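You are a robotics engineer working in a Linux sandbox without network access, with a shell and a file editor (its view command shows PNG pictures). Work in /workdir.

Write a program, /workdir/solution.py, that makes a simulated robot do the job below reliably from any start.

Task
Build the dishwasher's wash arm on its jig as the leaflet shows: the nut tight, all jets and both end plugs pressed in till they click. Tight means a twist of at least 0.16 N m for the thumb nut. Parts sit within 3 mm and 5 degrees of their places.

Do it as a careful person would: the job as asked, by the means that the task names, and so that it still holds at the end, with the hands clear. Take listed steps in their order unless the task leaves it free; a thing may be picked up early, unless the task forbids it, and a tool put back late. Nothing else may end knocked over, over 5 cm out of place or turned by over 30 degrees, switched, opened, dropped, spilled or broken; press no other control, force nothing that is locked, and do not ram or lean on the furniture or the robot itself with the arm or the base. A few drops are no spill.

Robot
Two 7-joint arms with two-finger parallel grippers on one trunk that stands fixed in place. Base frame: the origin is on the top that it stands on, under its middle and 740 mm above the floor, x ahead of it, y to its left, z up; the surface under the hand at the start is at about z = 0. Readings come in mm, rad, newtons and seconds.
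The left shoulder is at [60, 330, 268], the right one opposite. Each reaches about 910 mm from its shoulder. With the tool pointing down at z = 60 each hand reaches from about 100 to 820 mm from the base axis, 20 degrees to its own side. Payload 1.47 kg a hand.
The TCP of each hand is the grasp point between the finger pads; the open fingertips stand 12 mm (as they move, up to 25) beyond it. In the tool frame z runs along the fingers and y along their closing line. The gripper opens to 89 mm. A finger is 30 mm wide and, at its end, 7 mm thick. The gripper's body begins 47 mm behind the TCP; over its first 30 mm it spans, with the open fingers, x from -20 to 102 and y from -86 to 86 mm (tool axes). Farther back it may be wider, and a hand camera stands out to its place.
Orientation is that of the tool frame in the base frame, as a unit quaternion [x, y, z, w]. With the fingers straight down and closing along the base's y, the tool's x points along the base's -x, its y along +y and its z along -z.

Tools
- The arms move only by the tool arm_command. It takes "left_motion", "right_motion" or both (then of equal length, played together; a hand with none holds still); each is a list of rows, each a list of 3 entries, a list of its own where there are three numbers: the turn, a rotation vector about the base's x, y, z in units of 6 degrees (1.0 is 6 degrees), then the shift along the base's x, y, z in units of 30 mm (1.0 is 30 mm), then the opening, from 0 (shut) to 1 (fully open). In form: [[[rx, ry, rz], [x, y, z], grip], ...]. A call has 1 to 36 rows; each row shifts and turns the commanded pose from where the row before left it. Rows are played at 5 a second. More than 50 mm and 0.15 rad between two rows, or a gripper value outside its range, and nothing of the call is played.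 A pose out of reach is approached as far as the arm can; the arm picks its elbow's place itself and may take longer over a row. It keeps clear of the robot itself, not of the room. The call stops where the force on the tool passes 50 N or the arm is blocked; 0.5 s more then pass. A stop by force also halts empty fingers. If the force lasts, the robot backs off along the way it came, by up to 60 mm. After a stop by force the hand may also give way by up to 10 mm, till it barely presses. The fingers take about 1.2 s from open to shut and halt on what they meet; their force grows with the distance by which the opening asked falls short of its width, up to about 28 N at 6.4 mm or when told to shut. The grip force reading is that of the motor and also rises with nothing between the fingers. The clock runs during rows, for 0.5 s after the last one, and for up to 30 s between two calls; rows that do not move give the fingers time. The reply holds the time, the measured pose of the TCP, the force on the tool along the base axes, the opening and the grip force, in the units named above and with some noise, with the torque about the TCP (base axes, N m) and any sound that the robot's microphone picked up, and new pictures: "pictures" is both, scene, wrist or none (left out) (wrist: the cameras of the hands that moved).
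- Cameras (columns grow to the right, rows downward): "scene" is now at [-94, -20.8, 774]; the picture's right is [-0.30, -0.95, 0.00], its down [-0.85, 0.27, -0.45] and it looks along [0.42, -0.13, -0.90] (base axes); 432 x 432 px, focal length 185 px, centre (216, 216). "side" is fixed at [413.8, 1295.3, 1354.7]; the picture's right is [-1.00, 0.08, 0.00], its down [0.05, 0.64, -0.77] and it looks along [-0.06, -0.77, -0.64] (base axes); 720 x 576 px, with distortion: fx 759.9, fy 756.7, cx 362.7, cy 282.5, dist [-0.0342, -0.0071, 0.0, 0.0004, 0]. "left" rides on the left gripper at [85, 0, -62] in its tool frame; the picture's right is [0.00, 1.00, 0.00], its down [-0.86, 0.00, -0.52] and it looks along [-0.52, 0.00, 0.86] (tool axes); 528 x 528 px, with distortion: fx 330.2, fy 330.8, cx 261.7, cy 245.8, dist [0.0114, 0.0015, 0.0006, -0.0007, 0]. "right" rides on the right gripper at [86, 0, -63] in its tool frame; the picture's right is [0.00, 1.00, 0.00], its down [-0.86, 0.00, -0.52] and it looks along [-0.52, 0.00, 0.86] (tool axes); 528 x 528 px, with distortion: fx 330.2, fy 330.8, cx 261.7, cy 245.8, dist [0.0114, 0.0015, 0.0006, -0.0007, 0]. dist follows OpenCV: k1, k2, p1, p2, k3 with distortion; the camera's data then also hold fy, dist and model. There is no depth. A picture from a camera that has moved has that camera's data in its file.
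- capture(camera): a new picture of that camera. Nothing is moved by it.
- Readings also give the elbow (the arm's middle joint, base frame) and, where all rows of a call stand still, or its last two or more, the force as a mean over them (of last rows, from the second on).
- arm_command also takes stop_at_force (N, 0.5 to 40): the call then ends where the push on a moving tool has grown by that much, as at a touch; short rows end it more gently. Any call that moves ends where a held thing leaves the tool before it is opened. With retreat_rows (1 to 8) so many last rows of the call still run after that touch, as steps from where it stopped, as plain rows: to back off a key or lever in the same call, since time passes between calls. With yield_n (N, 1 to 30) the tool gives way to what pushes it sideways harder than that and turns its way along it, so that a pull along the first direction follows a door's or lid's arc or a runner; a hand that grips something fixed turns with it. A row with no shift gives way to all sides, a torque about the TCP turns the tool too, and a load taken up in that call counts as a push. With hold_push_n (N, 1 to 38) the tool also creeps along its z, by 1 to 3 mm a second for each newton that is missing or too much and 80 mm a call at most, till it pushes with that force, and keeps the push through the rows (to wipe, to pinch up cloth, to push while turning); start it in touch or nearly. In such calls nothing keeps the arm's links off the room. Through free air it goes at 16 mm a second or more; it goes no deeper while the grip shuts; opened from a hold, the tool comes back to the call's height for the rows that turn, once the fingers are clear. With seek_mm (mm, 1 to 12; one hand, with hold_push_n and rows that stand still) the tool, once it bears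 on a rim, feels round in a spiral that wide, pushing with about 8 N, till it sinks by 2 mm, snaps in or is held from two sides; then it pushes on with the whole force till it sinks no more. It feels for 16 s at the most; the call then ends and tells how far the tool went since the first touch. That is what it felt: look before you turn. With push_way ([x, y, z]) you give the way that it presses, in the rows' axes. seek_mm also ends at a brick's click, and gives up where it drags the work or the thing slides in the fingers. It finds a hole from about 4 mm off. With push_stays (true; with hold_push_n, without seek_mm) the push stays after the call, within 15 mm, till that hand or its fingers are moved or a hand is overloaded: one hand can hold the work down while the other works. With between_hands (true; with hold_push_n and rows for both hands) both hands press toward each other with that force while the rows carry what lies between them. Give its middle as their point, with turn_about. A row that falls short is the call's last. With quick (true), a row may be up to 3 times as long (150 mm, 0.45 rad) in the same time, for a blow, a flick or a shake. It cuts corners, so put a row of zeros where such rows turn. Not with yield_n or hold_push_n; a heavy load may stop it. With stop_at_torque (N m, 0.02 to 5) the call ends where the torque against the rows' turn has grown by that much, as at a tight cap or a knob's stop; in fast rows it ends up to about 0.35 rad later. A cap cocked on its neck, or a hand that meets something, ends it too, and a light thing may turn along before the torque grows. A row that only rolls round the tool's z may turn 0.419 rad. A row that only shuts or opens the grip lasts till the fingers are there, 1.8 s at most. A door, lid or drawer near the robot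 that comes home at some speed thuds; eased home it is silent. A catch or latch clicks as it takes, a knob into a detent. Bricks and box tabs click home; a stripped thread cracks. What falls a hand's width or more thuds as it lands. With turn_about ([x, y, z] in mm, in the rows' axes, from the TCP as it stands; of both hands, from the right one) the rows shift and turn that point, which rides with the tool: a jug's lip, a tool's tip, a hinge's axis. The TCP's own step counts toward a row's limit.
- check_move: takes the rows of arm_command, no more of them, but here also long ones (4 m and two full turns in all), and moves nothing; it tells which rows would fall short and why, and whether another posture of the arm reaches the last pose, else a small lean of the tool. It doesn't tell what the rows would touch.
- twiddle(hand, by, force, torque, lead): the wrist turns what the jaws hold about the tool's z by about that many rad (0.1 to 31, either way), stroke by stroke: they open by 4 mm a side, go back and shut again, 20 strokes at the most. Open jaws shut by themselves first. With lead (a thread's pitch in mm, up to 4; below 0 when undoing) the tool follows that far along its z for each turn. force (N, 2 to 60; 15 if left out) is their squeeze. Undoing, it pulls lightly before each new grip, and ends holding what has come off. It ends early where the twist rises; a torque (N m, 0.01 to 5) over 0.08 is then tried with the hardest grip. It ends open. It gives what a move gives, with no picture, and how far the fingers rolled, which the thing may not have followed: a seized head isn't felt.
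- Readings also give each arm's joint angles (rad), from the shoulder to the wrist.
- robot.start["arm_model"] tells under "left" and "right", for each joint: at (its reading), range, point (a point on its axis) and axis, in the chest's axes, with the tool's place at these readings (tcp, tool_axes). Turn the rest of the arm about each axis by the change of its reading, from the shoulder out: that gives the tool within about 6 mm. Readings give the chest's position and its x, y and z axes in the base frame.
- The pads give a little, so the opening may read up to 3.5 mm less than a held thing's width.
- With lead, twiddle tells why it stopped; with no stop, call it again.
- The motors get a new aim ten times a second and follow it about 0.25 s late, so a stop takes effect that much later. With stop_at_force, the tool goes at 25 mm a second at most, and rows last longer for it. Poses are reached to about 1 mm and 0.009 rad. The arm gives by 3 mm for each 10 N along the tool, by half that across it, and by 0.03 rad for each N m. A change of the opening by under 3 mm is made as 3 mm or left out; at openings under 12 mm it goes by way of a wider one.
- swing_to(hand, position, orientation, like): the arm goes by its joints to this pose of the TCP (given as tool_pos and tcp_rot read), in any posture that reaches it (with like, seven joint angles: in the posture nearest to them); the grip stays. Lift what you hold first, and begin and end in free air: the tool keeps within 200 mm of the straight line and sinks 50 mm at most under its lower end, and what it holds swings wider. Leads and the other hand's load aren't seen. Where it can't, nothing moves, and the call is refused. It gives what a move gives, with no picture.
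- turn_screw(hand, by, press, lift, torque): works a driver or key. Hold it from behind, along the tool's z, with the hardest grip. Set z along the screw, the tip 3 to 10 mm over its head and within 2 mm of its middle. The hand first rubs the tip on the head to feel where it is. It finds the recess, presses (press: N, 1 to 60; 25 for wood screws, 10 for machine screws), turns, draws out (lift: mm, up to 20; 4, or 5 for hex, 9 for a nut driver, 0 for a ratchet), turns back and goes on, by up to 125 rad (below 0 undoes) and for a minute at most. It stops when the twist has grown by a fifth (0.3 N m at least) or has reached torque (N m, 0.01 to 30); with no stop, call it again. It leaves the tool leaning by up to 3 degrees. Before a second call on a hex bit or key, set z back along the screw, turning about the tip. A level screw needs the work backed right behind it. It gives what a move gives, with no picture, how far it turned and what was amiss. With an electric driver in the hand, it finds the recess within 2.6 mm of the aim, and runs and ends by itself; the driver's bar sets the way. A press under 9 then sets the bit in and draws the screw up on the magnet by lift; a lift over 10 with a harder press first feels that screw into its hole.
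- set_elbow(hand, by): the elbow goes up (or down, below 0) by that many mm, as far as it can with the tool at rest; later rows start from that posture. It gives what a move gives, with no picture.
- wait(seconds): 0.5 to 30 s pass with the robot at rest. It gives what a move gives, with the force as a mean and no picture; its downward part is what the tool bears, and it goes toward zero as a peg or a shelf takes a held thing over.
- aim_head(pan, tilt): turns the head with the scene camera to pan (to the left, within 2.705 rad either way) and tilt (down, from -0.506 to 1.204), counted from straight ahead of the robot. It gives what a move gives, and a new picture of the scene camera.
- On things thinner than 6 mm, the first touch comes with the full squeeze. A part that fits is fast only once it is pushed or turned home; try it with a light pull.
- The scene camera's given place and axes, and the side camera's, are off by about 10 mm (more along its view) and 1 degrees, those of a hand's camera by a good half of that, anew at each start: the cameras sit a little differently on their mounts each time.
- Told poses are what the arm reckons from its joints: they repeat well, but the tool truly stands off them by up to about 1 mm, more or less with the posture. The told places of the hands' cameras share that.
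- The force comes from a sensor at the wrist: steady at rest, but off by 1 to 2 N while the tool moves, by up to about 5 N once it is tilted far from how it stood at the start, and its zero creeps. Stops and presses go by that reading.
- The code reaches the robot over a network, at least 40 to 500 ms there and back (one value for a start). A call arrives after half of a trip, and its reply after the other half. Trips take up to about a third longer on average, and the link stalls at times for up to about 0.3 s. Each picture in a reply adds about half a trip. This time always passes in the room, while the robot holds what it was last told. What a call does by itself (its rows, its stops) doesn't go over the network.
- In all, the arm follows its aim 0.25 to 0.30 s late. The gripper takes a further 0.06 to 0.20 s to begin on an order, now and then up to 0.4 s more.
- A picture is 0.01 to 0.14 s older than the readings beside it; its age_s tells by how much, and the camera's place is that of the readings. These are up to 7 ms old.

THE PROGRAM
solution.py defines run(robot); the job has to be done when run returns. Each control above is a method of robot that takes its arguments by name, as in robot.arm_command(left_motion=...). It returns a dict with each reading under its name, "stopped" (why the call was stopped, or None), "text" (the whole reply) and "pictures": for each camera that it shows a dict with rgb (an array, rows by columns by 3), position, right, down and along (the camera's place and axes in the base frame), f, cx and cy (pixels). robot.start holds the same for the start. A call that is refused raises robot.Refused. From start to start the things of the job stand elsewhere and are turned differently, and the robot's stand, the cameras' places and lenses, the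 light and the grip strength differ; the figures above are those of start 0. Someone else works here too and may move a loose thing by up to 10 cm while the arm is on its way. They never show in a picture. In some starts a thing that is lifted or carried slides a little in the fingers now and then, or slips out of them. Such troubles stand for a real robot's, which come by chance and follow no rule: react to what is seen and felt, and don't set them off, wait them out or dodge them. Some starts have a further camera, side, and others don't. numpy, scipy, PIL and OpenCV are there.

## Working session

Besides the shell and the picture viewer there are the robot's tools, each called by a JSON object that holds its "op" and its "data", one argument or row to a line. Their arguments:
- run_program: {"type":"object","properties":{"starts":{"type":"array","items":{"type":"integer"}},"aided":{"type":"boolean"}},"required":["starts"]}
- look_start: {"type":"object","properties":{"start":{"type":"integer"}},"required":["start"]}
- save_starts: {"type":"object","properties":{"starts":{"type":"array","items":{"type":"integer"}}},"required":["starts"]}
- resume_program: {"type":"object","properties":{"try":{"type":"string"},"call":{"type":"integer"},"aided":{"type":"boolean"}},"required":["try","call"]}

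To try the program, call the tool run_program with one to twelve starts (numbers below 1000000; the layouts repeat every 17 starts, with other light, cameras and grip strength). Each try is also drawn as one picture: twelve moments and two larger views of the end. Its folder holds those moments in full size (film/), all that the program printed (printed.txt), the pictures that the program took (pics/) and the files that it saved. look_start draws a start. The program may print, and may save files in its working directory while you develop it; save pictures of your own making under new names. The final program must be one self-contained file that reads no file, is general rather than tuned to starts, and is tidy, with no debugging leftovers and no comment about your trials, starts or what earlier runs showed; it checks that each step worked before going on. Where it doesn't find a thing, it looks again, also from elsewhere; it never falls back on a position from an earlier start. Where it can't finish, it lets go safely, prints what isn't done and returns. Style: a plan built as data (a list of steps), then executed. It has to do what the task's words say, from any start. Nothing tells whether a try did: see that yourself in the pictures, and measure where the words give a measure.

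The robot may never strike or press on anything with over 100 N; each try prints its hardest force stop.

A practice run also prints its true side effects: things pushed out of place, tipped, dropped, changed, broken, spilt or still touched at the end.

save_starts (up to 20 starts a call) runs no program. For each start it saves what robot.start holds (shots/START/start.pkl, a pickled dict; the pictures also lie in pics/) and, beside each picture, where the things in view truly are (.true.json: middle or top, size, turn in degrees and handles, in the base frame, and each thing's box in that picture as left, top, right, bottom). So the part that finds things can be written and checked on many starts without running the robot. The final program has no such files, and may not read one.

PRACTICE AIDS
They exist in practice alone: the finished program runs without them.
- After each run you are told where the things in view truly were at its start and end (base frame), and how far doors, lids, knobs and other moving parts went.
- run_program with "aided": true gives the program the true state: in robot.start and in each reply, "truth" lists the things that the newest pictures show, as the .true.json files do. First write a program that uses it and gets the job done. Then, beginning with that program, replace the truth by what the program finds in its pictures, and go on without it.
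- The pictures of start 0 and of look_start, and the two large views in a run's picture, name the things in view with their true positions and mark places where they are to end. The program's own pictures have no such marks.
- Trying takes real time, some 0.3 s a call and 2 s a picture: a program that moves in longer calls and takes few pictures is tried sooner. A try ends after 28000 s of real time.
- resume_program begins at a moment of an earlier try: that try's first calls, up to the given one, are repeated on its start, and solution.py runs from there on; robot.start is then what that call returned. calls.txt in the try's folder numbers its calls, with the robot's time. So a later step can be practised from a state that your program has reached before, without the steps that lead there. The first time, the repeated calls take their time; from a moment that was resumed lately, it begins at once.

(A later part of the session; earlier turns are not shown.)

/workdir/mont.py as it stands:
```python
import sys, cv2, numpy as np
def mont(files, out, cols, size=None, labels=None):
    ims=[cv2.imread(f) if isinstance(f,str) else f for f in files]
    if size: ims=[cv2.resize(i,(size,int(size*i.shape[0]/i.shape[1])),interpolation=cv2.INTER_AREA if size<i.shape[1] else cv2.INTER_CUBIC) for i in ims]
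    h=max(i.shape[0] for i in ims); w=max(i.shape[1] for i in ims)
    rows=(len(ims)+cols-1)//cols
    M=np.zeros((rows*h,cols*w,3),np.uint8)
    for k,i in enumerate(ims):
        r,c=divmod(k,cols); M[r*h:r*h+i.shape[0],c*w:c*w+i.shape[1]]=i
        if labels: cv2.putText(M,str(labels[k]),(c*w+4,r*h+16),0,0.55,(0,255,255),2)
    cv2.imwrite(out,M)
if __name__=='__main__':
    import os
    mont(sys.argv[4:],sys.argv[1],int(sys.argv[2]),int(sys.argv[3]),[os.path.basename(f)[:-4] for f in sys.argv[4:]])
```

```bash
cd /workdir; sed -n 400,770p dev/p4.py; cat dev/dbg.py
```

```text
            hand.opening = grasp.opening
            poses = self.route(hand, grasp.hover)
            if poses and hand.can_follow(poses + [grasp.tool]):
                break
        else:
            return False
        self.must_travel(hand, grasp.hover)
        tool = self.check_place(hand, part) * grasp.tool
        distance, swing = tool.error_to(grasp.tool)
        grasp.tool, shift = tool, max(distance / 5, swing / 7)
        if shift > 3 or (shift > 1 and not any(rank_grasps(hand, part, [grasp], self.bench.solids(part)))):
            raise Trouble(f"the {part.kind.name} has moved")
        hand.go(tool.shifted(-28 * tool.axis), within=0.8)
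        blocked = hand.feel(tool.p - hand.pose.p, 6) and hand.pose.error_to(tool)[0] > 3
        if not blocked:
            hand.jaws(0)
        if blocked or not grasp.widths[0] - 3 < hand.width < grasp.widths[1] + 3:
            part.failed_grasps.append(tool.R)
            hand.jaws(grasp.opening)
            hand.go(grasp.hover)
            raise Trouble(f"the fingers missed the {part.kind.name}")
        hand.part, hand.hold = part, Pose(hand.pose.p, tool.R).inverse() * part.pose
        hand.hold.p[1] -= hand.hold(part.kind.middle)[1]
        return True

    def lift(self, hand):
        bottom = hand.part.pose(hand.part.points())[:, 2].min()
        on_jig = hand.part.middle[2] > COLLAR_TOP
        self.draw_back(hand, SPINDLE_TOP + 12 if on_jig else max(CARRY_HEIGHT, bottom + 30))

    def release(self, hand):
        """Opens the fingers and draws back. Returns the part that was held."""
        part = hand.part_with("loose")
        hand.jaws(hand.width + 12)
        self.draw_back(hand, max(part.middle[2] + 45, 70))
        return part

    def set_down(self, hand, spot, R):
        """Puts the held part on the work top, with the tool turned to R. Returns whether it could."""
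        middle, lowest = R @ hand.hold(hand.part.kind.middle), (hand.body() @ R.T)[:, 2].min()
        goal = Pose([*(spot - middle)[:2], -lowest], R)
        if awkwardness(hand, goal) > 40 or not self.travel(hand, goal.shifted(25 * UP)):
            return False
        hand.feel(-29 * UP, 3, 3)
        part = self.release(hand)
        part.pose = part.pose.shifted(-part.pose(part.points())[:, 2].min() * UP)
        return True

    def put_aside(self, hand, user):
        """Puts the held part where the hand `user` can go on with it."""
        part, held = hand.part, hand.pose * hand.hold
        solids = self.bench.solids(part) + self.bench.assembly()
        spots = self.bench.free_spots(part)
        if part.kind is WASH_ARM:
            spots = [self.bench.jig([x, 0, 0]) for x in (-110, -90, -140)]
        for spot in spots:
            swings = (0,)
            if part.lying:
                outward = bearing(spot - user.shoulder)
                swings = [outward + twist - bearing(held.axis) for twist in ((180,) if part.upset else (90, 270, 0))]
            for swing in sorted(swings, key=lambda angle: abs(wrap(angle))):
                trial = Part(part.kind, Pose(spot, turn(swing * UP) @ held.R))
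                trial.pose.p += spot - trial.middle
                trial.pose.p[2] -= trial.pose(part.points())[:, 2].min()
                if next(rank_grasps(user, trial, useful_grasps(trial), solids), None):
                    if self.set_down(hand, spot, turn(swing * UP) @ hand.pose.R):
                        return
        raise Trouble(f"there is no place to put the {part.kind.name}")

    def move_aside(self, hand, part, user):
        """Takes a part to a better place. Returns False if it cannot be reached."""
        if part.kind is WASH_ARM or not self.grip(hand, part, fetching_grasps(part)):
            return False
        self.lift(hand)
        self.put_aside(hand, user)
        return True

    def turn_over(self, hand):
        """Gives the held part a quarter turn and puts it down."""
        self.draw_back(hand, 70)
        R = attitude(angles(hand.pose.R)[0], TURN_TO)
        spots = self.bench.free_spots(hand.part)
        if not any(self.set_down(hand, spot, R) for spot in spots[:25]):
            raise Trouble(f"there is no room to turn the {hand.part.kind.name} over")

    def take(self, hand, kind):
        """Picks up a part of one kind, ready for fitting; it rights or frees one first if need be."""
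        for _ in range(8):
            parts = sorted(self.bench.having("loose", kind), key=lambda part: (
                not part.upset, np.linalg.norm(part.pose.p - self.bench.jig.p)))
            for part in parts:
                if self.grip(hand, part, useful_grasps(part)):
                    if not part.upset:
                        return self.lift(hand)
                    self.turn_over(hand)
                    break
                if (part.upset or part is parts[-1]) and self.move_aside(hand, part, hand):
                    break
            else:
                self.free_up(hand, parts[0])
        raise Trouble(f"no {kind.name} could be picked up")

    def free_up(self, hand, part):
        """Moves a neighbour out of a part's way, or has the other hand bring the part."""
        for neighbour in self.bench.having("loose"):
            if 0 < np.linalg.norm(neighbour.middle - part.middle) < 45 and self.move_aside(hand, neighbour, hand):
                return
        helper = self.other(hand)
        self.park(hand)
        brought = helper.mount.any() and self.move_aside(helper, part, hand)
        self.park(helper)
        if not brought:
            raise Trouble(f"the {part.kind.name} is out of reach")

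    def tool_for(self, hand, seat, swings):
        """The best tool pose that puts the held part on a seat, turned by one of the swings."""
        body, solids = gripper_points(hand.width + 12), self.bench.solids(hand.part)

        def cost(tool):
            return (awkwardness(hand, tool) - 5 * clearance(tool(body), solids, 8)
                    + abs(wrap(angles(tool.R)[0] - 90)) / 15)

        return min((seat * Pose(R=turn(swing * UP)) * hand.hold.inverse() for swing in swings), key=cost)

    def onto_spindle(self, hand, seat, rest):
        """Lowers the held part over the spindle until it is `rest` above its seat."""
        tool = self.tool_for(hand, seat, range(0, 360, 180 if hand.part.kind is WASH_ARM else 15))
        above = tool.shifted((SPINDLE_TOP + 9 - seat.p[2]) * UP)
        self.must_travel(hand, above.shifted(4 * UP))
        hand.go(above, within=0.6)
        for radius in (3, 4, 6, None):
            hand.feel((tool.p[2] + rest - 5 - hand.pose.p[2]) * UP, 4, 3)
            gap = hand.pose.p[2] - tool.p[2] - rest
            if gap < 1.5 or (gap < 5 and radius != 3):
                return
            if radius:
                hand.seek(-UP, 8, radius)
        hand.go(above)
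        raise Trouble(f"the {hand.part.kind.name} did not go onto the spindle")

    def insert(self, hand, seat):
        """Sets the held part's stem into its hole and presses it in. Returns whether it clicked."""
        kind, way = hand.part.kind, -seat.axis
        if kind is PLUG:
            R = attitude(bearing(way) + (0 if hand.hold.axis[0] > 0 else 180))
            tool = Pose(seat.p - R @ hand.hold.p, R)
        else:
            tool = self.tool_for(hand, seat, range(0, 360, 15))
        before = tool.shifted(-(kind.stem + 6) * way)
        clear = before.shifted(-(22 if kind is PLUG else 7) * way)
        self.must_travel(hand, clear)
        hand.go(before, within=0.6)
        hand.feel(tool.p - 2 * way - hand.pose.p, 5, 2)
        for radius in (4, 7, None):
            if hand.press(tool, way, rim=kind.stem - 4) < kind.stem - 4 or hand.clicked:
                self.release(hand).pose = seat
                return hand.clicked
            if radius:
                hand.seek(way, 10, radius)
        hand.go(clear)
        raise Trouble(f"the {kind.name} did not go into its hole")

    def press_with_fingertips(self, hand, part, seat):
        """Presses a part that is in its hole. Returns whether it clicked, or stays home when pressed again."""
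        way, sideways = -seat.axis, part.kind is PLUG
        R = attitude(bearing(way) if sideways else 90)
        contact = [-15, 0, fingertip(0) - 8] if sideways else [0, 0, fingertip(0)]
        tool = Pose(seat(part.kind.height * UP) - R @ contact, R)
        hand.jaws(0)
        self.must_travel(hand, tool.shifted(-25 * way))
        touched = hand.feel(tool.p + 4 * way - hand.pose.p, 5, 3)
        if touched and hand.press(tool, way) < 1.5:
            part.pressed_home += 1
        hand.go(tool.shifted(-25 * way))
        return hand.clicked or part.pressed_home >= 3

    def locate_all(self, hand, kind):
        for part in self.bench.having("lost", kind):
            self.search(hand, part)

    def recover(self, hand):
        """Brings a hand back to empty and clear after some trouble."""
        if hand.part:
            self.lift(hand)
            self.put_aside(hand, hand)
        hand.jaws(max(hand.width, 40))
        self.draw_back(hand, 110)

    # The steps of the plan

    def unfold(self, _):
        """Draws the hands in level from the sides of the room, then raises them."""
        for hand in self.hands.values():
            x, y, z = hand.pose.p
            hand.go(Pose([max(x, 330), np.clip(y, -500, 500), z], hand.pose.R))
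            hand.go(hand.pose.at_height(max(z, 340)))

    def survey(self, hand):
        """Finds the wash arm, the leaflet, the jig and the small parts that lie about."""
        bench, views, pose, leaflet = self.bench, [], None, None
        for poses in (OVERVIEW, MORE_OVERVIEW):
            if not (pose and leaflet):
                views += self.views(hand, poses)
                pose, _ = max((find_wash_arm(view, 0.0) for view in views), key=lambda found: len(found[1]),
                              default=(None, {}))
                leaflet = find_leaflet(views)
        if not (pose and leaflet):
            raise Trouble("the wash arm or its leaflet is not to be seen")
        bench.note(bench.arm, pose)
        bench.leaflet = leaflet_solids(leaflet)
        views = self.calibrate(hand, views)
        bench.leaflet = leaflet_solids(find_leaflet(views) or leaflet)
        jig = find_jig(views, bench.arm.pose.p)
        if jig is None:
            raise Trouble("the jig is not to be seen")
        bench.jig = jig.at_height(0)
        bench.jig_solids = jig_solids(bench.jig)
        for kind in (RING, NUT, PLUG):
            found = find_parts(bench.scans(views, kind), bench.levels)
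            for part, (match, pose) in zip(bench.having("lost", kind), found):
                if match > GOOD_MATCH + 0.1:
                    bench.note(part, pose)
        bench.note_clutter(views)

    def clear_way(self, hand):
        """Moves the parts that could not be picked up once the wash arm is on the jig."""
        for kind in (RING, NUT, PLUG):
            self.locate_all(hand, kind)
        for part in self.bench.having("loose"):
            user = self.other(hand) if part.kind is PLUG else hand
            solids = self.bench.solids(part) + self.bench.assembly()
            if part.kind in (RING, NUT, PLUG) and not part.upset:
                if not next(rank_grasps(user, part, fitting_grasps(part), solids), None):
                    self.move_aside(hand, part, user)

    def stack(self, hand, kind, level):
        """Puts a ring or the wash arm onto the spindle."""
        seat = self.bench.jig.shifted(level * UP)
        self.locate_all(hand, kind)
        part = next((p for p in self.bench.having("loose", kind) if p.is_at(seat, 2.5, 2)), None)
        if part is None:
            self.take(hand, kind)
            self.onto_spindle(hand, seat, 0)
            part = self.release(hand)
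            part.pose = Pose(seat.p, part.pose.R if kind is WASH_ARM else seat.R)
            self.draw_back(hand, level + 75)
            self.check_place(hand, part)
            if not part.is_at(seat, 2.5, 2):
                raise Trouble(f"the {kind.name} does not sit in its place")
        part.state = "fitted"

    def screw_on(self, hand, kind, level):
        """Starts the nut on the thread and turns it until it is tight."""
        seat = self.bench.jig.shifted(level * UP)
        self.locate_all(hand, kind)
        nut, = self.bench.having("loose", kind)
        if not nut.is_at(seat, 4, 10):
            self.take(hand, kind)
            self.onto_spindle(hand, seat, 8.5)
        elif not self.grip(hand, nut, fitting_grasps(nut)):
            raise Trouble("the nut on the spindle cannot be reached")
        hand.part_with("loose")
        tight = any(hand.order("twiddle", hand=hand.side, by=31, force=20, torque=NUT_TWIST,
                               lead=NUT_PITCH)["stopped"] for _ in range(4))
        tight = tight and "torque asked" in hand.readings["stopped"]
        hand.opening, nut.pose = hand.width, seat
        self.draw_back(hand, level + 75)
        self.check_place(hand, nut)
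        if not (tight and nut.is_at(seat, 2.5, 2)):
            raise Trouble("the nut is not tight")
        nut.state = "fitted"

    def measure_wash_arm(self, hand):
        self.calibrate(hand, [])

    def find_jets(self, hand):
        """Finds the jets and the tray that they stand in, beyond an end of the jig."""
        bench, jets = self.bench, []
        for offset in ((0, -290), (0, -400), (-150, -250), (150, -330), (0, 290)):
            views = self.two_views(hand, bench.jig([*offset, TRAY_TOP]), 250)
            for kind in (BLUE_JET, ORANGE_JET) if views else ():
                found = find_parts(bench.scans(views, kind), lambda _: [TRAY_TOP])
                for part, (match, pose) in zip(bench.having("lost", kind), found):
                    if match > GOOD_MATCH:
                        bench.note(part, pose)
                        jets.append(bench.jig.inverse()(pose.p))
            if jets:
                low, high = np.min(jets, 0) - TRAY_RIM, np.max(jets, 0) + TRAY_RIM
                bench.tray = [Solid(bench.jig, (*low[:2], 0), (*high[:2], TRAY_TOP))]
                bench.clutter = [solid for solid in bench.clutter if clearance(solid.hull, bench.tray) > 15]
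                return
        raise Trouble("the jets are not to be seen")

    def press_in(self, hand, kind, y):
        """Presses a jet into a hole on top of the wash arm, or a plug into one of its ends."""
        seat = self.bench.seat(kind, y)
        self.locate_all(hand, kind)
        part = next((p for p in self.bench.having("loose", kind) if p.is_at(seat, 5, 10)), None)
        clicked = False
        if part is None:
            self.take(hand, kind)
            part = hand.part
            clicked = self.insert(hand, seat)
        if not clicked and not self.press_with_fingertips(hand, part, seat):
            part.state = "lost"
            raise Trouble(f"the {kind.name} did not click in")
        part.pose, part.state = seat, "fitted"

    # Carrying out the plan

    def perform(self, step):
        """Carries out a step, trying again after trouble. Returns whether it is done."""
        hand = self.hands[step.side]
        for attempt in range(step.tries):
            try:
                if attempt:
                    self.recover(hand)
                if step.action is not Job.unfold:
                    self.park(self.other(hand))
                step.action(self, hand, *step.details)
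                return True
            except Trouble as trouble:
                print(f"{step.name}: {trouble}")
                if isinstance(trouble, DeadEnd):
                    break
        return False

    def finish(self):
        """Puts down whatever is held and takes the hands clear."""
        for hand in self.hands.values():
            with suppress(Trouble):
                if hand.part:
                    self.recover(hand)
            with suppress(Trouble):
                self.park(hand)


@dataclass
class Step:
    name: str
    side: str
    action: object
    details: tuple = ()
    tries: int = 15


PLAN = [
    Step("raise the hands", "left", Job.unfold, tries=2),
    Step("look over the work top", "left", Job.survey, tries=3),
    Step("clear the way for the wash arm", "left", Job.clear_way),
    Step("lower ring", "left", Job.stack, (RING, COLLAR_TOP)),
    Step("wash arm", "left", Job.stack, (WASH_ARM, ARM_SEAT)),
    Step("upper ring", "left", Job.stack, (RING, ARM_TOP)),
    Step("thumb nut", "left", Job.screw_on, (NUT, NUT_SEAT)),
    Step("measure the wash arm's holes", "right", Job.measure_wash_arm, tries=3),
    Step("find the jets", "right", Job.find_jets, tries=2),
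    *(Step(f"blue jet at {y} mm", "right", Job.press_in, (BLUE_JET, y)) for y in (112, 77, 42, -42, -77, -112)),
    *(Step(f"orange jet at {y} mm", "right", Job.press_in, (ORANGE_JET, y)) for y in (152, -152)),
    *(Step(f"end plug at {y:.0f} mm", "right", Job.press_in, (PLUG, y)) for y in (ARM_END, -ARM_END)),
]


def run(robot):
    job = Job(robot, [step.details[0] for step in PLAN if step.details])
    left_over = list(itertools.dropwhile(job.perform, PLAN))
    job.finish()
    print("Not done: " + ", ".join(step.name for step in left_over) if left_over else "The wash arm is built.")


# ---- development wrapper
import pickle, traceback, time, re
np.set_printoptions(precision=1,suppress=True,linewidth=200)
_log=None
def LOG(*a):
    global _log
    _log=_log or open('log.txt','w')
    _print(*a,file=_log,flush=True)
def EV(*a): LOG('!!',*a)
import builtins; _print=builtins.print
def print(*a): EV(*a); _print(*a)
class Spy:
    def __init__(s,robot): s._r=robot; s.start=robot.start; s.Refused=robot.Refused; s._n=0; s.truth=None
    def __getattr__(s,name):
        def f(**k):
            try: r=getattr(s._r,name)(**k)
            except s.Refused as e: EV('refused',name,e); raise
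            s._n+=1
            side='left' if 'left_motion' in k or k.get('hand')=='left' else 'right'
            opts=' '.join(f'{a}={b}' for a,b in k.items() if 'motion' not in a and a not in('position','orientation','like','hand','push_way'))
            extra=[re.sub(r'; the commanded pose.*','',l) for l in r['text'].split('\n') if not l.startswith(('time_s','left_','right_','chest','head')) and 'joints allow' not in l]
            if name=='capture': s.truth=r.get('truth'); s.pic=r['pictures'][k['camera']]
            if 'time_s' in r and name!='capture':
                g=lambda n:np.array(r[side+'_'+n])
                LOG(f"#{s._n} {r['time_s']:.1f} {side[0]} {name[:5]} n{len(k.get(side+'_motion',[]))} {opts} p{g('tool_pos')} a{angles(Rotation.from_quat(g('tcp_rot')).as_matrix())} F{g('contact_force')} w{g('gripper_width')} j{g('joint angles')} e{g('elbow').round()}",*extra)
            elif name=='check_move':
                if 'short' in r['text']: LOG(f'#{s._n} check',r['text'][:200])
            else: LOG(f'#{s._n}',name,opts)
            return r
        return f
def _wrap(cls,name,after=None,before=None):
    old=getattr(cls,name)
    def new(self,*a,**k):
        if before: before(self,*a,**k)
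        r=old(self,*a,**k)
        if after: after(self,r,*a,**k)
        return r
    setattr(cls,name,new)
_J=[]
_wrap(Job,'__init__',lambda job,*a:_J.append(job))
def _plain(o):
    if isinstance(o,Kind): return ('Kind',o.name)
    if isinstance(o,(Pose,Solid,Part,Bench)): return (type(o).__name__,{k:_plain(v) for k,v in o.__dict__.items() if k!='arm'})
    if isinstance(o,list): return [_plain(v) for v in o]
    return o
def _saved(hand,view):
    spy=hand.robot; rec=dict(spy.pic); rec.update(tool_pos=hand.reading('tool_pos'),tcp_rot=hand.reading('tcp_rot'),truth=spy.truth,width=hand.width,side=hand.side,mount=hand.mount,bench=_plain(_J[0].bench))
    rec['rgb']=cv2.imencode('.png',rec['rgb'])[1]; pickle.dump(rec,open(f'v{spy._n:03d}.pkl','wb'))
_wrap(Hand,'look',_saved)
def _err(spy,kind,pose):
    c=pose(kind.middle); T=[t for t in spy.truth or [] if t['name']==kind.name]
    if not T: return ''
    t=min(T,key=lambda t:np.linalg.norm(c-t['centre'])); return f"err{c-t['centre']} tilt{t.get('tilt')} yaw{t.get('yaw')}"
def _sighted(job,pose,hand,part,views,near,reach):
    LOG('sight',part.kind.name,None if pose is None else f'{pose.p} ax{pose.axis} d{pose.p-near.p} '+_err(hand.robot,part.kind,pose))
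_wrap(Job,'sight',_sighted)
_fp=find_parts
def find_parts(*a,**k):
    r=_fp(*a,**k); LOG('found',a[0][0].kind.name,len(a[0]),*[f'{m:.2f}{p.p}' for m,p in r]); return r
_adj=adjust
def adjust(s,*a):
    r=_adj(s,*a); LOG('adjust',[len(x[1]) for x in s],r[0].p,round(bearing(r[0].R[:,0]),2),np.array2string(r[1],precision=2),round(r[2],2)); return r
_wrap(Job,'perform',before=lambda job,step:LOG('==',step.name,'cpu',round(time.process_time())))
def _bench(job,r,hand):
    b=job.bench; LOG('jig',b.jig.p,round(bearing(b.jig.R[:,0]),2),'clutter',[(s.local.inverse().p[:2],round(s.radius)) for s in b.clutter])
_wrap(Job,'note_clutter' if 0 else 'survey',_bench)
for _s in PLAN:
    if _s.action.__name__=='survey': _s.action=Job.survey
_run=run
def run(robot):
    try: _run(Spy(robot))
    except Exception: print(traceback.format_exc()[-600:])
```

```bash
cd /workdir; cat dev/off.py; cat lg.sh lc.sh pv.py; ls; ls runs 2>/dev/null | tail -20
```

```text
import sys,pickle,glob,time,os
sys.path.insert(0,'/workdir'); sys.path.insert(0,'/workdir/dev')
for f in ('p1','p2','p3','p4'): exec(compile(open(f'/workdir/dev/{f}.py').read(),f,'exec'))
from mont import mont
np.set_printoptions(precision=2,suppress=True,linewidth=170)
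KINDS={k.name:k for k in (RING,NUT,PLUG,BLUE_JET,ORANGE_JET,WASH_ARM)}
def unplain(o):
    if isinstance(o,tuple) and len(o)==2 and isinstance(o[0],str):
        if o[0]=='Kind': return KINDS[o[1]]
        x=object.__new__(globals()[o[0]]); x.__dict__.update({k:unplain(v) for k,v in o[1].items()})
        if o[0]=='Bench': x.arm=next(p for p in x.parts if p.kind is WASH_ARM)
        return x
    return [unplain(v) for v in o] if isinstance(o,list) else o
def load(run,n=None,mount=None):
    d=pickle.load(open(run if n is None else f'/workdir/runs/{run}/v{n:03d}.pkl','rb')); d['rgb']=cv2.imdecode(d['rgb'],1)
    v=View(d,Pose(d['tool_pos'],Rotation.from_quat(d['tcp_rot']).as_matrix()),d['width'],d['mount'] if mount is None else mount)
    v.rgb=d['rgb']; v.truth=d.get('truth'); v.bench=unplain(d.get('bench')); v.mount=d['mount']; v.side=d['side']; return v
def show(v,masks=(),gamma=0.7):
    im=(255*(v.rgb[:,:,::-1]/255.)**gamma).astype(np.uint8).copy()
    for m,c in zip(masks,[(0,255,255),(0,0,255),(0,255,0),(255,0,255),(255,255,0)]*9):
        cv2.drawContours(im,cv2.findContours(m.astype(np.uint8),cv2.RETR_LIST,cv2.CHAIN_APPROX_NONE)[0],-1,c,1)
    return im
def crop(v,c,masks=(),r=50,z=4,gamma=0.6):
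    x,y=np.clip(np.round(v.project(np.array(c,float))).astype(int),r,527-r)
    im=(255*(v.rgb[y-r:y+r,x-r:x+r,::-1]/255.)**gamma).astype(np.uint8); im=cv2.resize(im,None,fx=z,fy=z,interpolation=cv2.INTER_CUBIC)
    for m,col in zip(masks,[(0,255,255),(0,0,255),(255,0,0),(0,255,0)]):
        m=cv2.resize(m[y-r:y+r,x-r:x+r].astype(np.uint8),None,fx=z,fy=z,interpolation=cv2.INTER_NEAREST)
        cv2.drawContours(im,cv2.findContours(m,cv2.RETR_LIST,cv2.CHAIN_APPROX_NONE)[0],-1,col,1)
    return im
def true_pose(t):
    k=KINDS[t['name']]; c=np.array(t['centre'],float)
    R=turn_onto(UP,-heading(t['yaw']+90)) if k is PLUG else np.eye(3)
    return Pose(c-R@k.middle,R)
#!/bin/sh
# lg.sh run  -> non-call lines
grep -v '^#' runs/$1/log.txt | sed 's/array//g' | cut -c1-${2:-170}
#!/bin/sh
# lc.sh RUN PATTERN N [width] -> N lines of the log from the pattern on, condensed
grep -m1 -A$3 "$2" runs/$1/log.txt | sed 's/ j\[[^]]*\]//; s/ e\[[^]]*\]//; s/stopped in row/S/; s/(\(right\|left\) hand): the force on the tool changed by as much as was asked//; s/ arm_c//; s/hardest.*so far: [0-9]*//; s/stop_at_force/saf/; s/  */ /g' | cut -c1-${4:-150}
import sys,pickle,cv2,numpy as np,glob
from mont import mont
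cols=int(sys.argv[1]); size=int(sys.argv[2]); run=None; ims=[]; lab=[]
for a in sys.argv[3:]:
    if not a.isdigit(): run=a; continue
    d=pickle.load(open(f'runs/{run}/v{int(a):03d}.pkl','rb'))
    ims.append(cv2.rotate(cv2.imdecode(d['rgb'],1)[:,:,::-1].copy(),cv2.ROTATE_180)); lab.append(f'{run[-7:]} {a}')
mont(ims,'v/a.png',cols,size,lab)
dev
lc.sh
lg.sh
mk.sh
mont.py
pics
pv.py
pv2.py
runs
shots
solution.py
start0
summ.py
v
015_start19
015_start4
016_start27
016_start28
016_start29
016_start30
016_start31
016_start32
016_start33
016_start34
016_start35
016_start36
017_start27
017_start29
017_start34
017_start35
017_start36
017_start37
017_start38
017_start39
```

```bash
cd /workdir
./lg.sh 017_start37 150 | sed -n 1,45p; grep -n "check" runs/017_start37/log.txt | cut -c1-220 | head -8
```

```text
== raise the hands cpu 0
== look over the work top cpu 0
!! refused swing_to it found no way there; nothing moved
adjust [6, 9, 9, 6, 9, 7, 8] [ 184.5 -207.4   -0.9] -2.4 [-4.58 -1.47  0.69  0.57  0.04  0.02] 0.33
found bearing ring 9 0.95[383.2 -33.4   0. ] 0.90[194.7  75.8   0. ]
found thumb nut 9 0.89[480.5 129.7   0. ]
found end plug 9 0.82[347.8 173.7  10.4] 0.77[277.2 -51.   10.4]
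jig [ 329.2 -199.4    0. ] -0.02 clutter [(([ 307.3, -464.4]), 91), (([-115.8,  295.6]), 90), (([349.2, 310.6]), 90), (([-130.8,  455.6]), 65)]
== clear the way for the wash arm cpu 6
== lower ring cpu 7
found bearing ring 1 0.96[383.3 -33.2   0. ]
sight bearing ring [383.3 -33.2   0. ] ax[0. 0. 1.] d[0.1 0.2 0. ] err[-0.7  0.8 -0.5] tilt0 yaw-64.0
found bearing ring 1 0.95[ 329.6 -198.7   30. ]
sight bearing ring [ 329.6 -198.7   30. ] ax[0. 0. 1.] d[0.4 0.7 0. ] err[-0.4  1.3 -0.5] tilt0 yaw-20.0
== wash arm cpu 8
adjust [7] [ 184.8 -207.5   -0. ] -2.48 [-4.58 -1.47  0.69  0.57  0.04  0.02] 0.55
sight wash arm [ 184.8 -207.5    0. ] ax[0. 0. 1.] d[ 0.3 -0.1  0. ] err[-0.2  0.5  0. ] tilt0 yaw-92.0
!! wash arm: the left hand found no free way
adjust [7] [ 189.6 -200.2   -0. ] -2.44 [-4.58 -1.47  0.69  0.57  0.04  0.02] 0.57
sight wash arm [ 189.6 -200.2    0. ] ax[0. 0. 1.] d[ 0.  -0.4 -0.5] err[-0.4  0.8  0. ] tilt0 yaw-92.0
adjust [7] [ 329. -200.   39.] 0.25 [-4.58 -1.47  0.69  0.57  0.04  0.02] 0.97
sight wash arm [ 329. -200.   39.] ax[0. 0. 1.] d[-0.2 -0.6  0. ] err[-1.  0.  0.] tilt0 yaw-90.0
== upper ring cpu 10
found bearing ring 1 0.97[194.1  76.1   0. ]
sight bearing ring [194.1  76.1   0. ] ax[0. 0. 1.] d[-0.6  0.3  0. ] err[-0.9  1.1 -0.5] tilt0 yaw-50.0
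found bearing ring 1 0.98[ 329.4 -199.5   63. ]
sight bearing ring [ 329.4 -199.5   63. ] ax[0. 0. 1.] d[ 0.2 -0.1  0. ] err[-0.6  0.5 -0.5] tilt0 yaw-51.0
== thumb nut cpu 11
found thumb nut 1 0.93[480.1 129.7   0. ]
sight thumb nut [480.1 129.7   0. ] ax[0. 0. 1.] d[-0.5 -0.   0. ] err[-0.9  0.7  0. ] tilt0 yaw-20.0
!! thumb nut: the fingers missed the thumb nut
found thumb nut 1 0.63[513.6 211.2  -0. ]
sight thumb nut None
!! thumb nut: the thumb nut is not where it was
found thumb nut 1 0.91[512.5 210.    0. ]
sight thumb nut [512.5 210.    0. ] ax[0. 0. 1.] d[32.5 80.3  0. ] err[-0.5  0.   0. ] tilt0 yaw-18.0
found thumb nut 2 0.93[511.8 209.9   0. ]
sight thumb nut [511.8 209.9   0. ] ax[0. 0. 1.] d[-0.7 -0.2  0. ] err[-1.2 -0.1  0. ] tilt0 yaw-18.0
found thumb nut 1 0.92[512.2 210.3   0. ]
sight thumb nut [512.2 210.3   0. ] ax[0. 0. 1.] d[0.4 0.4 0. ] err[-0.8  0.3  0. ] tilt0 yaw-18.0
found thumb nut 1 0.96[ 329.3 -198.7   72. ]
sight thumb nut [ 329.3 -198.7   72. ] ax[0. 0. 1.] d[0.1 0.7 0. ] err[-0.7  1.3 -1. ] tilt0 yaw-16.0
== measure the wash arm's holes cpu 13
adjust [8, 8, 7, 6, 7] [ 329.8 -199.8   38.9] 0.04 [-1.39 -1.84 -0.87 -0.08 -0.39  0.12] 0.15
== find the jets cpu 14
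69:#69 check left hand would fall short: row 3 (row 3: the arm would meet the other arm; short by 20.0 mm and 0.0 rad; another posture of the arm reaches the last pose)
70:#70 check left hand would fall short: row 3 (row 3: the arm would meet the other arm; short by 20.0 mm and 0.0 rad; another posture of the arm reaches the last pose)
71:#71 check left hand would fall short: row 3, 4, 5 (row 3: the arm would meet the other arm; short by 30.0 mm and 0.0 rad; another posture of the arm reaches the last pose)
72:#72 check left hand would fall short: row 3, 4, 5 (row 3: the arm would meet the other arm; short by 30.0 mm and 0.0 rad; another posture of the arm reaches the last pose)
73:#73 check left hand would fall short: row 2, 3, 4, 5, 6, 7, 8 (row 2: the arm would meet the other arm; short by 8.0 mm and 0.0 rad; another posture of the arm reaches the last pose)
74:#74 check left hand would fall short: row 2, 3, 4, 5, 6, 7, 8 (row 2: the arm would meet the other arm; short by 8.0 mm and 0.0 rad; another posture of the arm reaches the last pose)
```

```bash
cd /workdir; grep -n -A32 "== wash arm" runs/017_start37/log.txt | grep -v check | cut -c1-210 | sed 's/  */ /g'; cat dev/elb.py
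```

```text
58:== wash arm cpu 8
59-#61 91.6 l arm_c n7 p[ 185. -207.7 116.7] a[87.8 0.1 -0.1] F[ 0.4 -0.1 0.1] w67.5 j[ 0.8 0.5 0.6 1.8 -0.3 0.9 -0. ] e[160. 187. 509.]
60-#62 93.0 l swing n0 p[ 185.3 -207.7 117.1] a[87.8 -0.1 -0.2] F[ 0.2 -0.2 0.2] w67.5 j[ 0.5 0.7 1. 1.8 -0.7 1. 0.2] e[218. 197. 483.]
61-#63 capture camera=left
62-adjust [7] [ 184.8 -207.5 -0. ] -2.48 [-4.58 -1.47 0.69 0.57 0.04 0.02] 0.55
63-sight wash arm [ 184.8 -207.5 0. ] ax[0. 0. 1.] d[ 0.3 -0.1 0. ] err[-0.2 0.5 0. ] tilt0 yaw-92.0
64-#64 94.7 l arm_c n3 p[ 183.8 -207.1 52.7] a[87.3 0.1 0.2] F[ 0.4 -0.1 0.2] w67.5 j[ 0.5 0.8 0.9 1.9 -0.7 0.9 0.2] e[230. 178. 459.]
65-#65 95.8 l arm_c n2 p[ 185.1 -207.4 53. ] a[87.4 0.2 0.3] F[ 0.2 -0.1 0.1] w67.5 j[ 0.5 0.8 0.9 1.8 -0.7 0.9 0.2] e[230. 178. 459.]
66-#66 98.1 l arm_c n8 stop_at_force=6 p[ 184.8 -207.9 24.7] a[87.7 0.2 0. ] F[ 0.3 -0.1 0. ] w67.5 j[ 0.6 0.8 0.9 1.8 -0.8 0.9 0.2] e[233. 167. 447.]
67-#67 99.8 l arm_c n3 p[ 184.6 -208. 24.9] a[87.7 0.2 0. ] F[ 0.2 -0.3 0. ] w54.0 j[ 0.6 0.8 0.9 1.8 -0.8 0.9 0.2] e[233. 167. 447.]
68-#68 101.1 l arm_c n3 p[ 184.9 -207.6 71.4] a[87.7 0.2 0. ] F[ 0.6 0.1 -3.4] w54.0 j[ 0.5 0.7 1. 1.8 -0.7 1. 0.2] e[227. 183. 466.]
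75-!! wash arm: the left hand found no free way
76-#75 103.9 l arm_c n2 p[ 184.5 -207.5 71.4] a[87.7 0.2 0. ] F[ 0.3 -0.1 -3.3] w54.0 j[ 0.5 0.7 1. 1.8 -0.7 1. 0.2] e[227. 183. 466.]
77-#77 106.2 l arm_c n5 p[ 189.5 -199.8 50. ] a[87.6 0.2 0. ] F[ 0.2 0. -3.4] w54.0 j[ 0.5 0.7 0.9 1.9 -0.8 0.9 0.2] e[232. 183. 461.]
78-#78 107.2 l swing n0 p[ 189.3 -200. 50.3] a[87.7 0.2 0. ] F[ 0.2 -0.1 -3.5] w54.0 j[ 0.5 0.7 0.9 1.9 -0.7 0.9 0.2] e[229. 182. 463.]
79-#79 110.1 l arm_c n11 stop_at_force=3 p[ 189.6 -200.4 25.2] a[87.6 0.2 0. ] F[ 0.2 -0.2 -3.2] w54.0 j[ 0.6 0.8 0.9 1.9 -0.8 0.9 0.2] e[232. 173. 453.] stopped in row 11 (left hand): the force on the
80-#80 111.6 l arm_c n3 p[ 189.6 -200.4 25.1] a[87.6 0.2 0. ] F[ 0.1 -0.1 -0.1] w65.5 j[ 0.6 0.8 0.9 1.9 -0.8 0.9 0.2] e[232. 173. 453.]
81-#81 112.9 l arm_c n3 p[ 189.4 -200.6 89.4] a[87.6 0.2 0. ] F[ 0.1 -0.1 -0.4] w65.5 j[ 0.5 0.7 1. 1.9 -0.7 1. 0.2] e[218. 194. 480.]
82-#82 114.2 l arm_c n3 p[ 189.3 -200.6 89.1] a[87.7 0.2 0. ] F[ 0.3 -0.1 -0.1] w65.5 j[ 0.5 0.7 1. 1.9 -0.7 1. 0.2] e[218. 194. 480.]
83-#83 115.6 l arm_c n3 p[ 190. -200.2 129.3] a[87.7 0.2 0. ] F[ 0.1 -0.1 -0.3] w65.5 j[ 0.5 0.6 1. 1.8 -0.6 1. 0.1] e[208. 205. 494.]
84-#87 117.7 l arm_c n4 p[ 188.6 -200.5 118.3] a[87.6 0.2 0. ] F[ 0.2 -0.1 -0.1] w68.5 j[ 0.5 0.6 1. 1.8 -0.6 1. 0.1] e[210. 202. 491.]
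85-#88 118.7 l swing n0 p[ 188.8 -200.5 118.2] a[87.7 0.2 0. ] F[0. 0. 0.] w68.5 j[ 0.5 0.6 1. 1.8 -0.6 1. 0.1] e[214. 203. 488.]
86-#89 capture camera=left
87-adjust [7] [ 189.6 -200.2 -0. ] -2.44 [-4.58 -1.47 0.69 0.57 0.04 0.02] 0.57
88-sight wash arm [ 189.6 -200.2 0. ] ax[0. 0. 1.] d[ 0. -0.4 -0.5] err[-0.4 0.8 0. ] tilt0 yaw-92.0
89-#90 120.3 l arm_c n3 p[ 189.4 -200.1 52.6] a[87.2 -0.1 0.2] F[ 0.2 0. -0.2] w68.5 j[ 0.5 0.7 0.9 1.9 -0.7 0.9 0.2] e[228. 183. 465.]
90-#91 122.7 l arm_c n8 stop_at_force=6 p[ 189.3 -200. 25.8] a[87.2 -0.1 0.1] F[ 0.1 -0.2 0. ] w68.5 j[ 0.6 0.8 0.9 1.9 -0.8 0.9 0.2] e[232. 174. 454.]
import re,glob,sys,numpy as np
from scipy.spatial.transform import Rotation as R
def elbow(j):
    M=R.from_euler('ZYZ',j[:3]); E=np.array([60,-330,268])+M.apply([52.5,0,293]); F=E+(M*R.from_euler('Y',-j[3])).apply([77.5,0,0]); return E,F
rows=[]
for f in glob.glob(f'runs/{sys.argv[1]}/log.txt'):
    step=''
    for l in open(f):
        if l.startswith('=='): step=l[3:20]
        m=re.match(r'#(\d+) \S+ r .* p\[(.*?)\] a\[(.*?)\].* j\[(.*?)\]',l)
        if m:
            p,a,j=[np.array(x.split(),float) for x in m.groups()[1:]]
            E,F=elbow(j); rows.append((min(E[1],F[1]),f[5:16],m[1],step.strip(),p.round(),a.round(),j[:4],E.round(),F.round(),'LEANT' if 'leant' in l else ''))
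rows.sort(key=lambda r:r[0]); seen=set()
for r in rows:
    k=(r[1],r[3],r[-1])
    if k not in seen and len(seen)<int(sys.argv[2]): seen.add(k); print(*r[1:])
```

```bash
cd /workdir; sed -n 92,102p runs/017_start37/log.txt | cut -c1-190 | sed 's/  */ /g'; grep -c "meet the other" runs/01[567]*/log.txt | grep -v ':0'; grep -h "^#.*check" runs/01[567]*/log.txt | sed 's/.*(row [0-9]*: //; s/;.*//' | sort | uniq -c
```

```text
#93 125.9 l arm_c n3 p[ 188.7 -200. 72.1] a[87.2 -0.1 0.2] F[ 0.1 -0.1 -3.3] w54.0 j[ 0.5 0.7 1. 1.9 -0.7 0.9 0.2] e[225. 190. 472.]
#95 129.0 l arm_c n10 p[ 329.9 -199.1 122.9] a[90.1 -0.2 -0.3] F[ 0.1 -0.2 -3.4] w54.0 j[ 0.4 0.7 0.9 1.6 -0.6 1.1 -0.1] e[247. 207. 464.]
#96 130.1 l arm_c n2 p[ 329. -199.5 118.8] a[90.2 -0.1 0.2] F[ 0.2 -0.1 -3.4] w54.0 j[ 0.4 0.7 0.9 1.6 -0.6 1.1 -0.1] e[249. 206. 462.]
#97 135.0 l arm_c n21 stop_at_force=4 p[ 329. -199.9 64.9] a[90.2 -0.1 0.2] F[ 0.3 0.5 -2.1] w54.0 j[ 0.4 0.8 0.9 1.6 -0.7 1. -0. ] e[262. 196. 441.] stopped in row 21 (left hand):
#98 136.7 l arm_c n3 p[ 329. -199.9 64.8] a[90. -0. 0.2] F[0.3 0. 0. ] w65.5 j[ 0.4 0.8 0.9 1.6 -0.7 1. -0. ] e[262. 196. 441.]
#99 138.0 l arm_c n3 p[ 329.4 -200. 116.1] a[90.2 -0.1 0.1] F[ 0.2 -0.2 -0.2] w65.5 j[ 0.4 0.8 0.9 1.6 -0.7 1.1 -0.1] e[250. 205. 460.]
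#100 139.2 l arm_c n2 p[ 328.6 -200.5 132.5] a[90. -0.1 0.1] F[ 0.2 -0.1 -0.1] w65.5 j[ 0.4 0.7 0.9 1.6 -0.6 1.1 -0.1] e[246. 207. 466.]
#101 capture camera=left
adjust [7] [ 329. -200. 39.] 0.25 [-4.58 -1.47 0.69 0.57 0.04 0.02] 0.97
sight wash arm [ 329. -200. 39.] ax[0. 0. 1.] d[-0.2 -0.6 0. ] err[-1. 0. 0.] tilt0 yaw-90.0
== upper ring cpu 10
runs/015_start19/log.txt:12
runs/016_start27/log.txt:4
runs/016_start31/log.txt:1
runs/017_start27/log.txt:2
runs/017_start37/log.txt:6
runs/017_start38/log.txt:4
      1 joint 5 at its end (1 is at the shoulder)
     14 the arm is stretched
     29 the arm would meet the other arm
```

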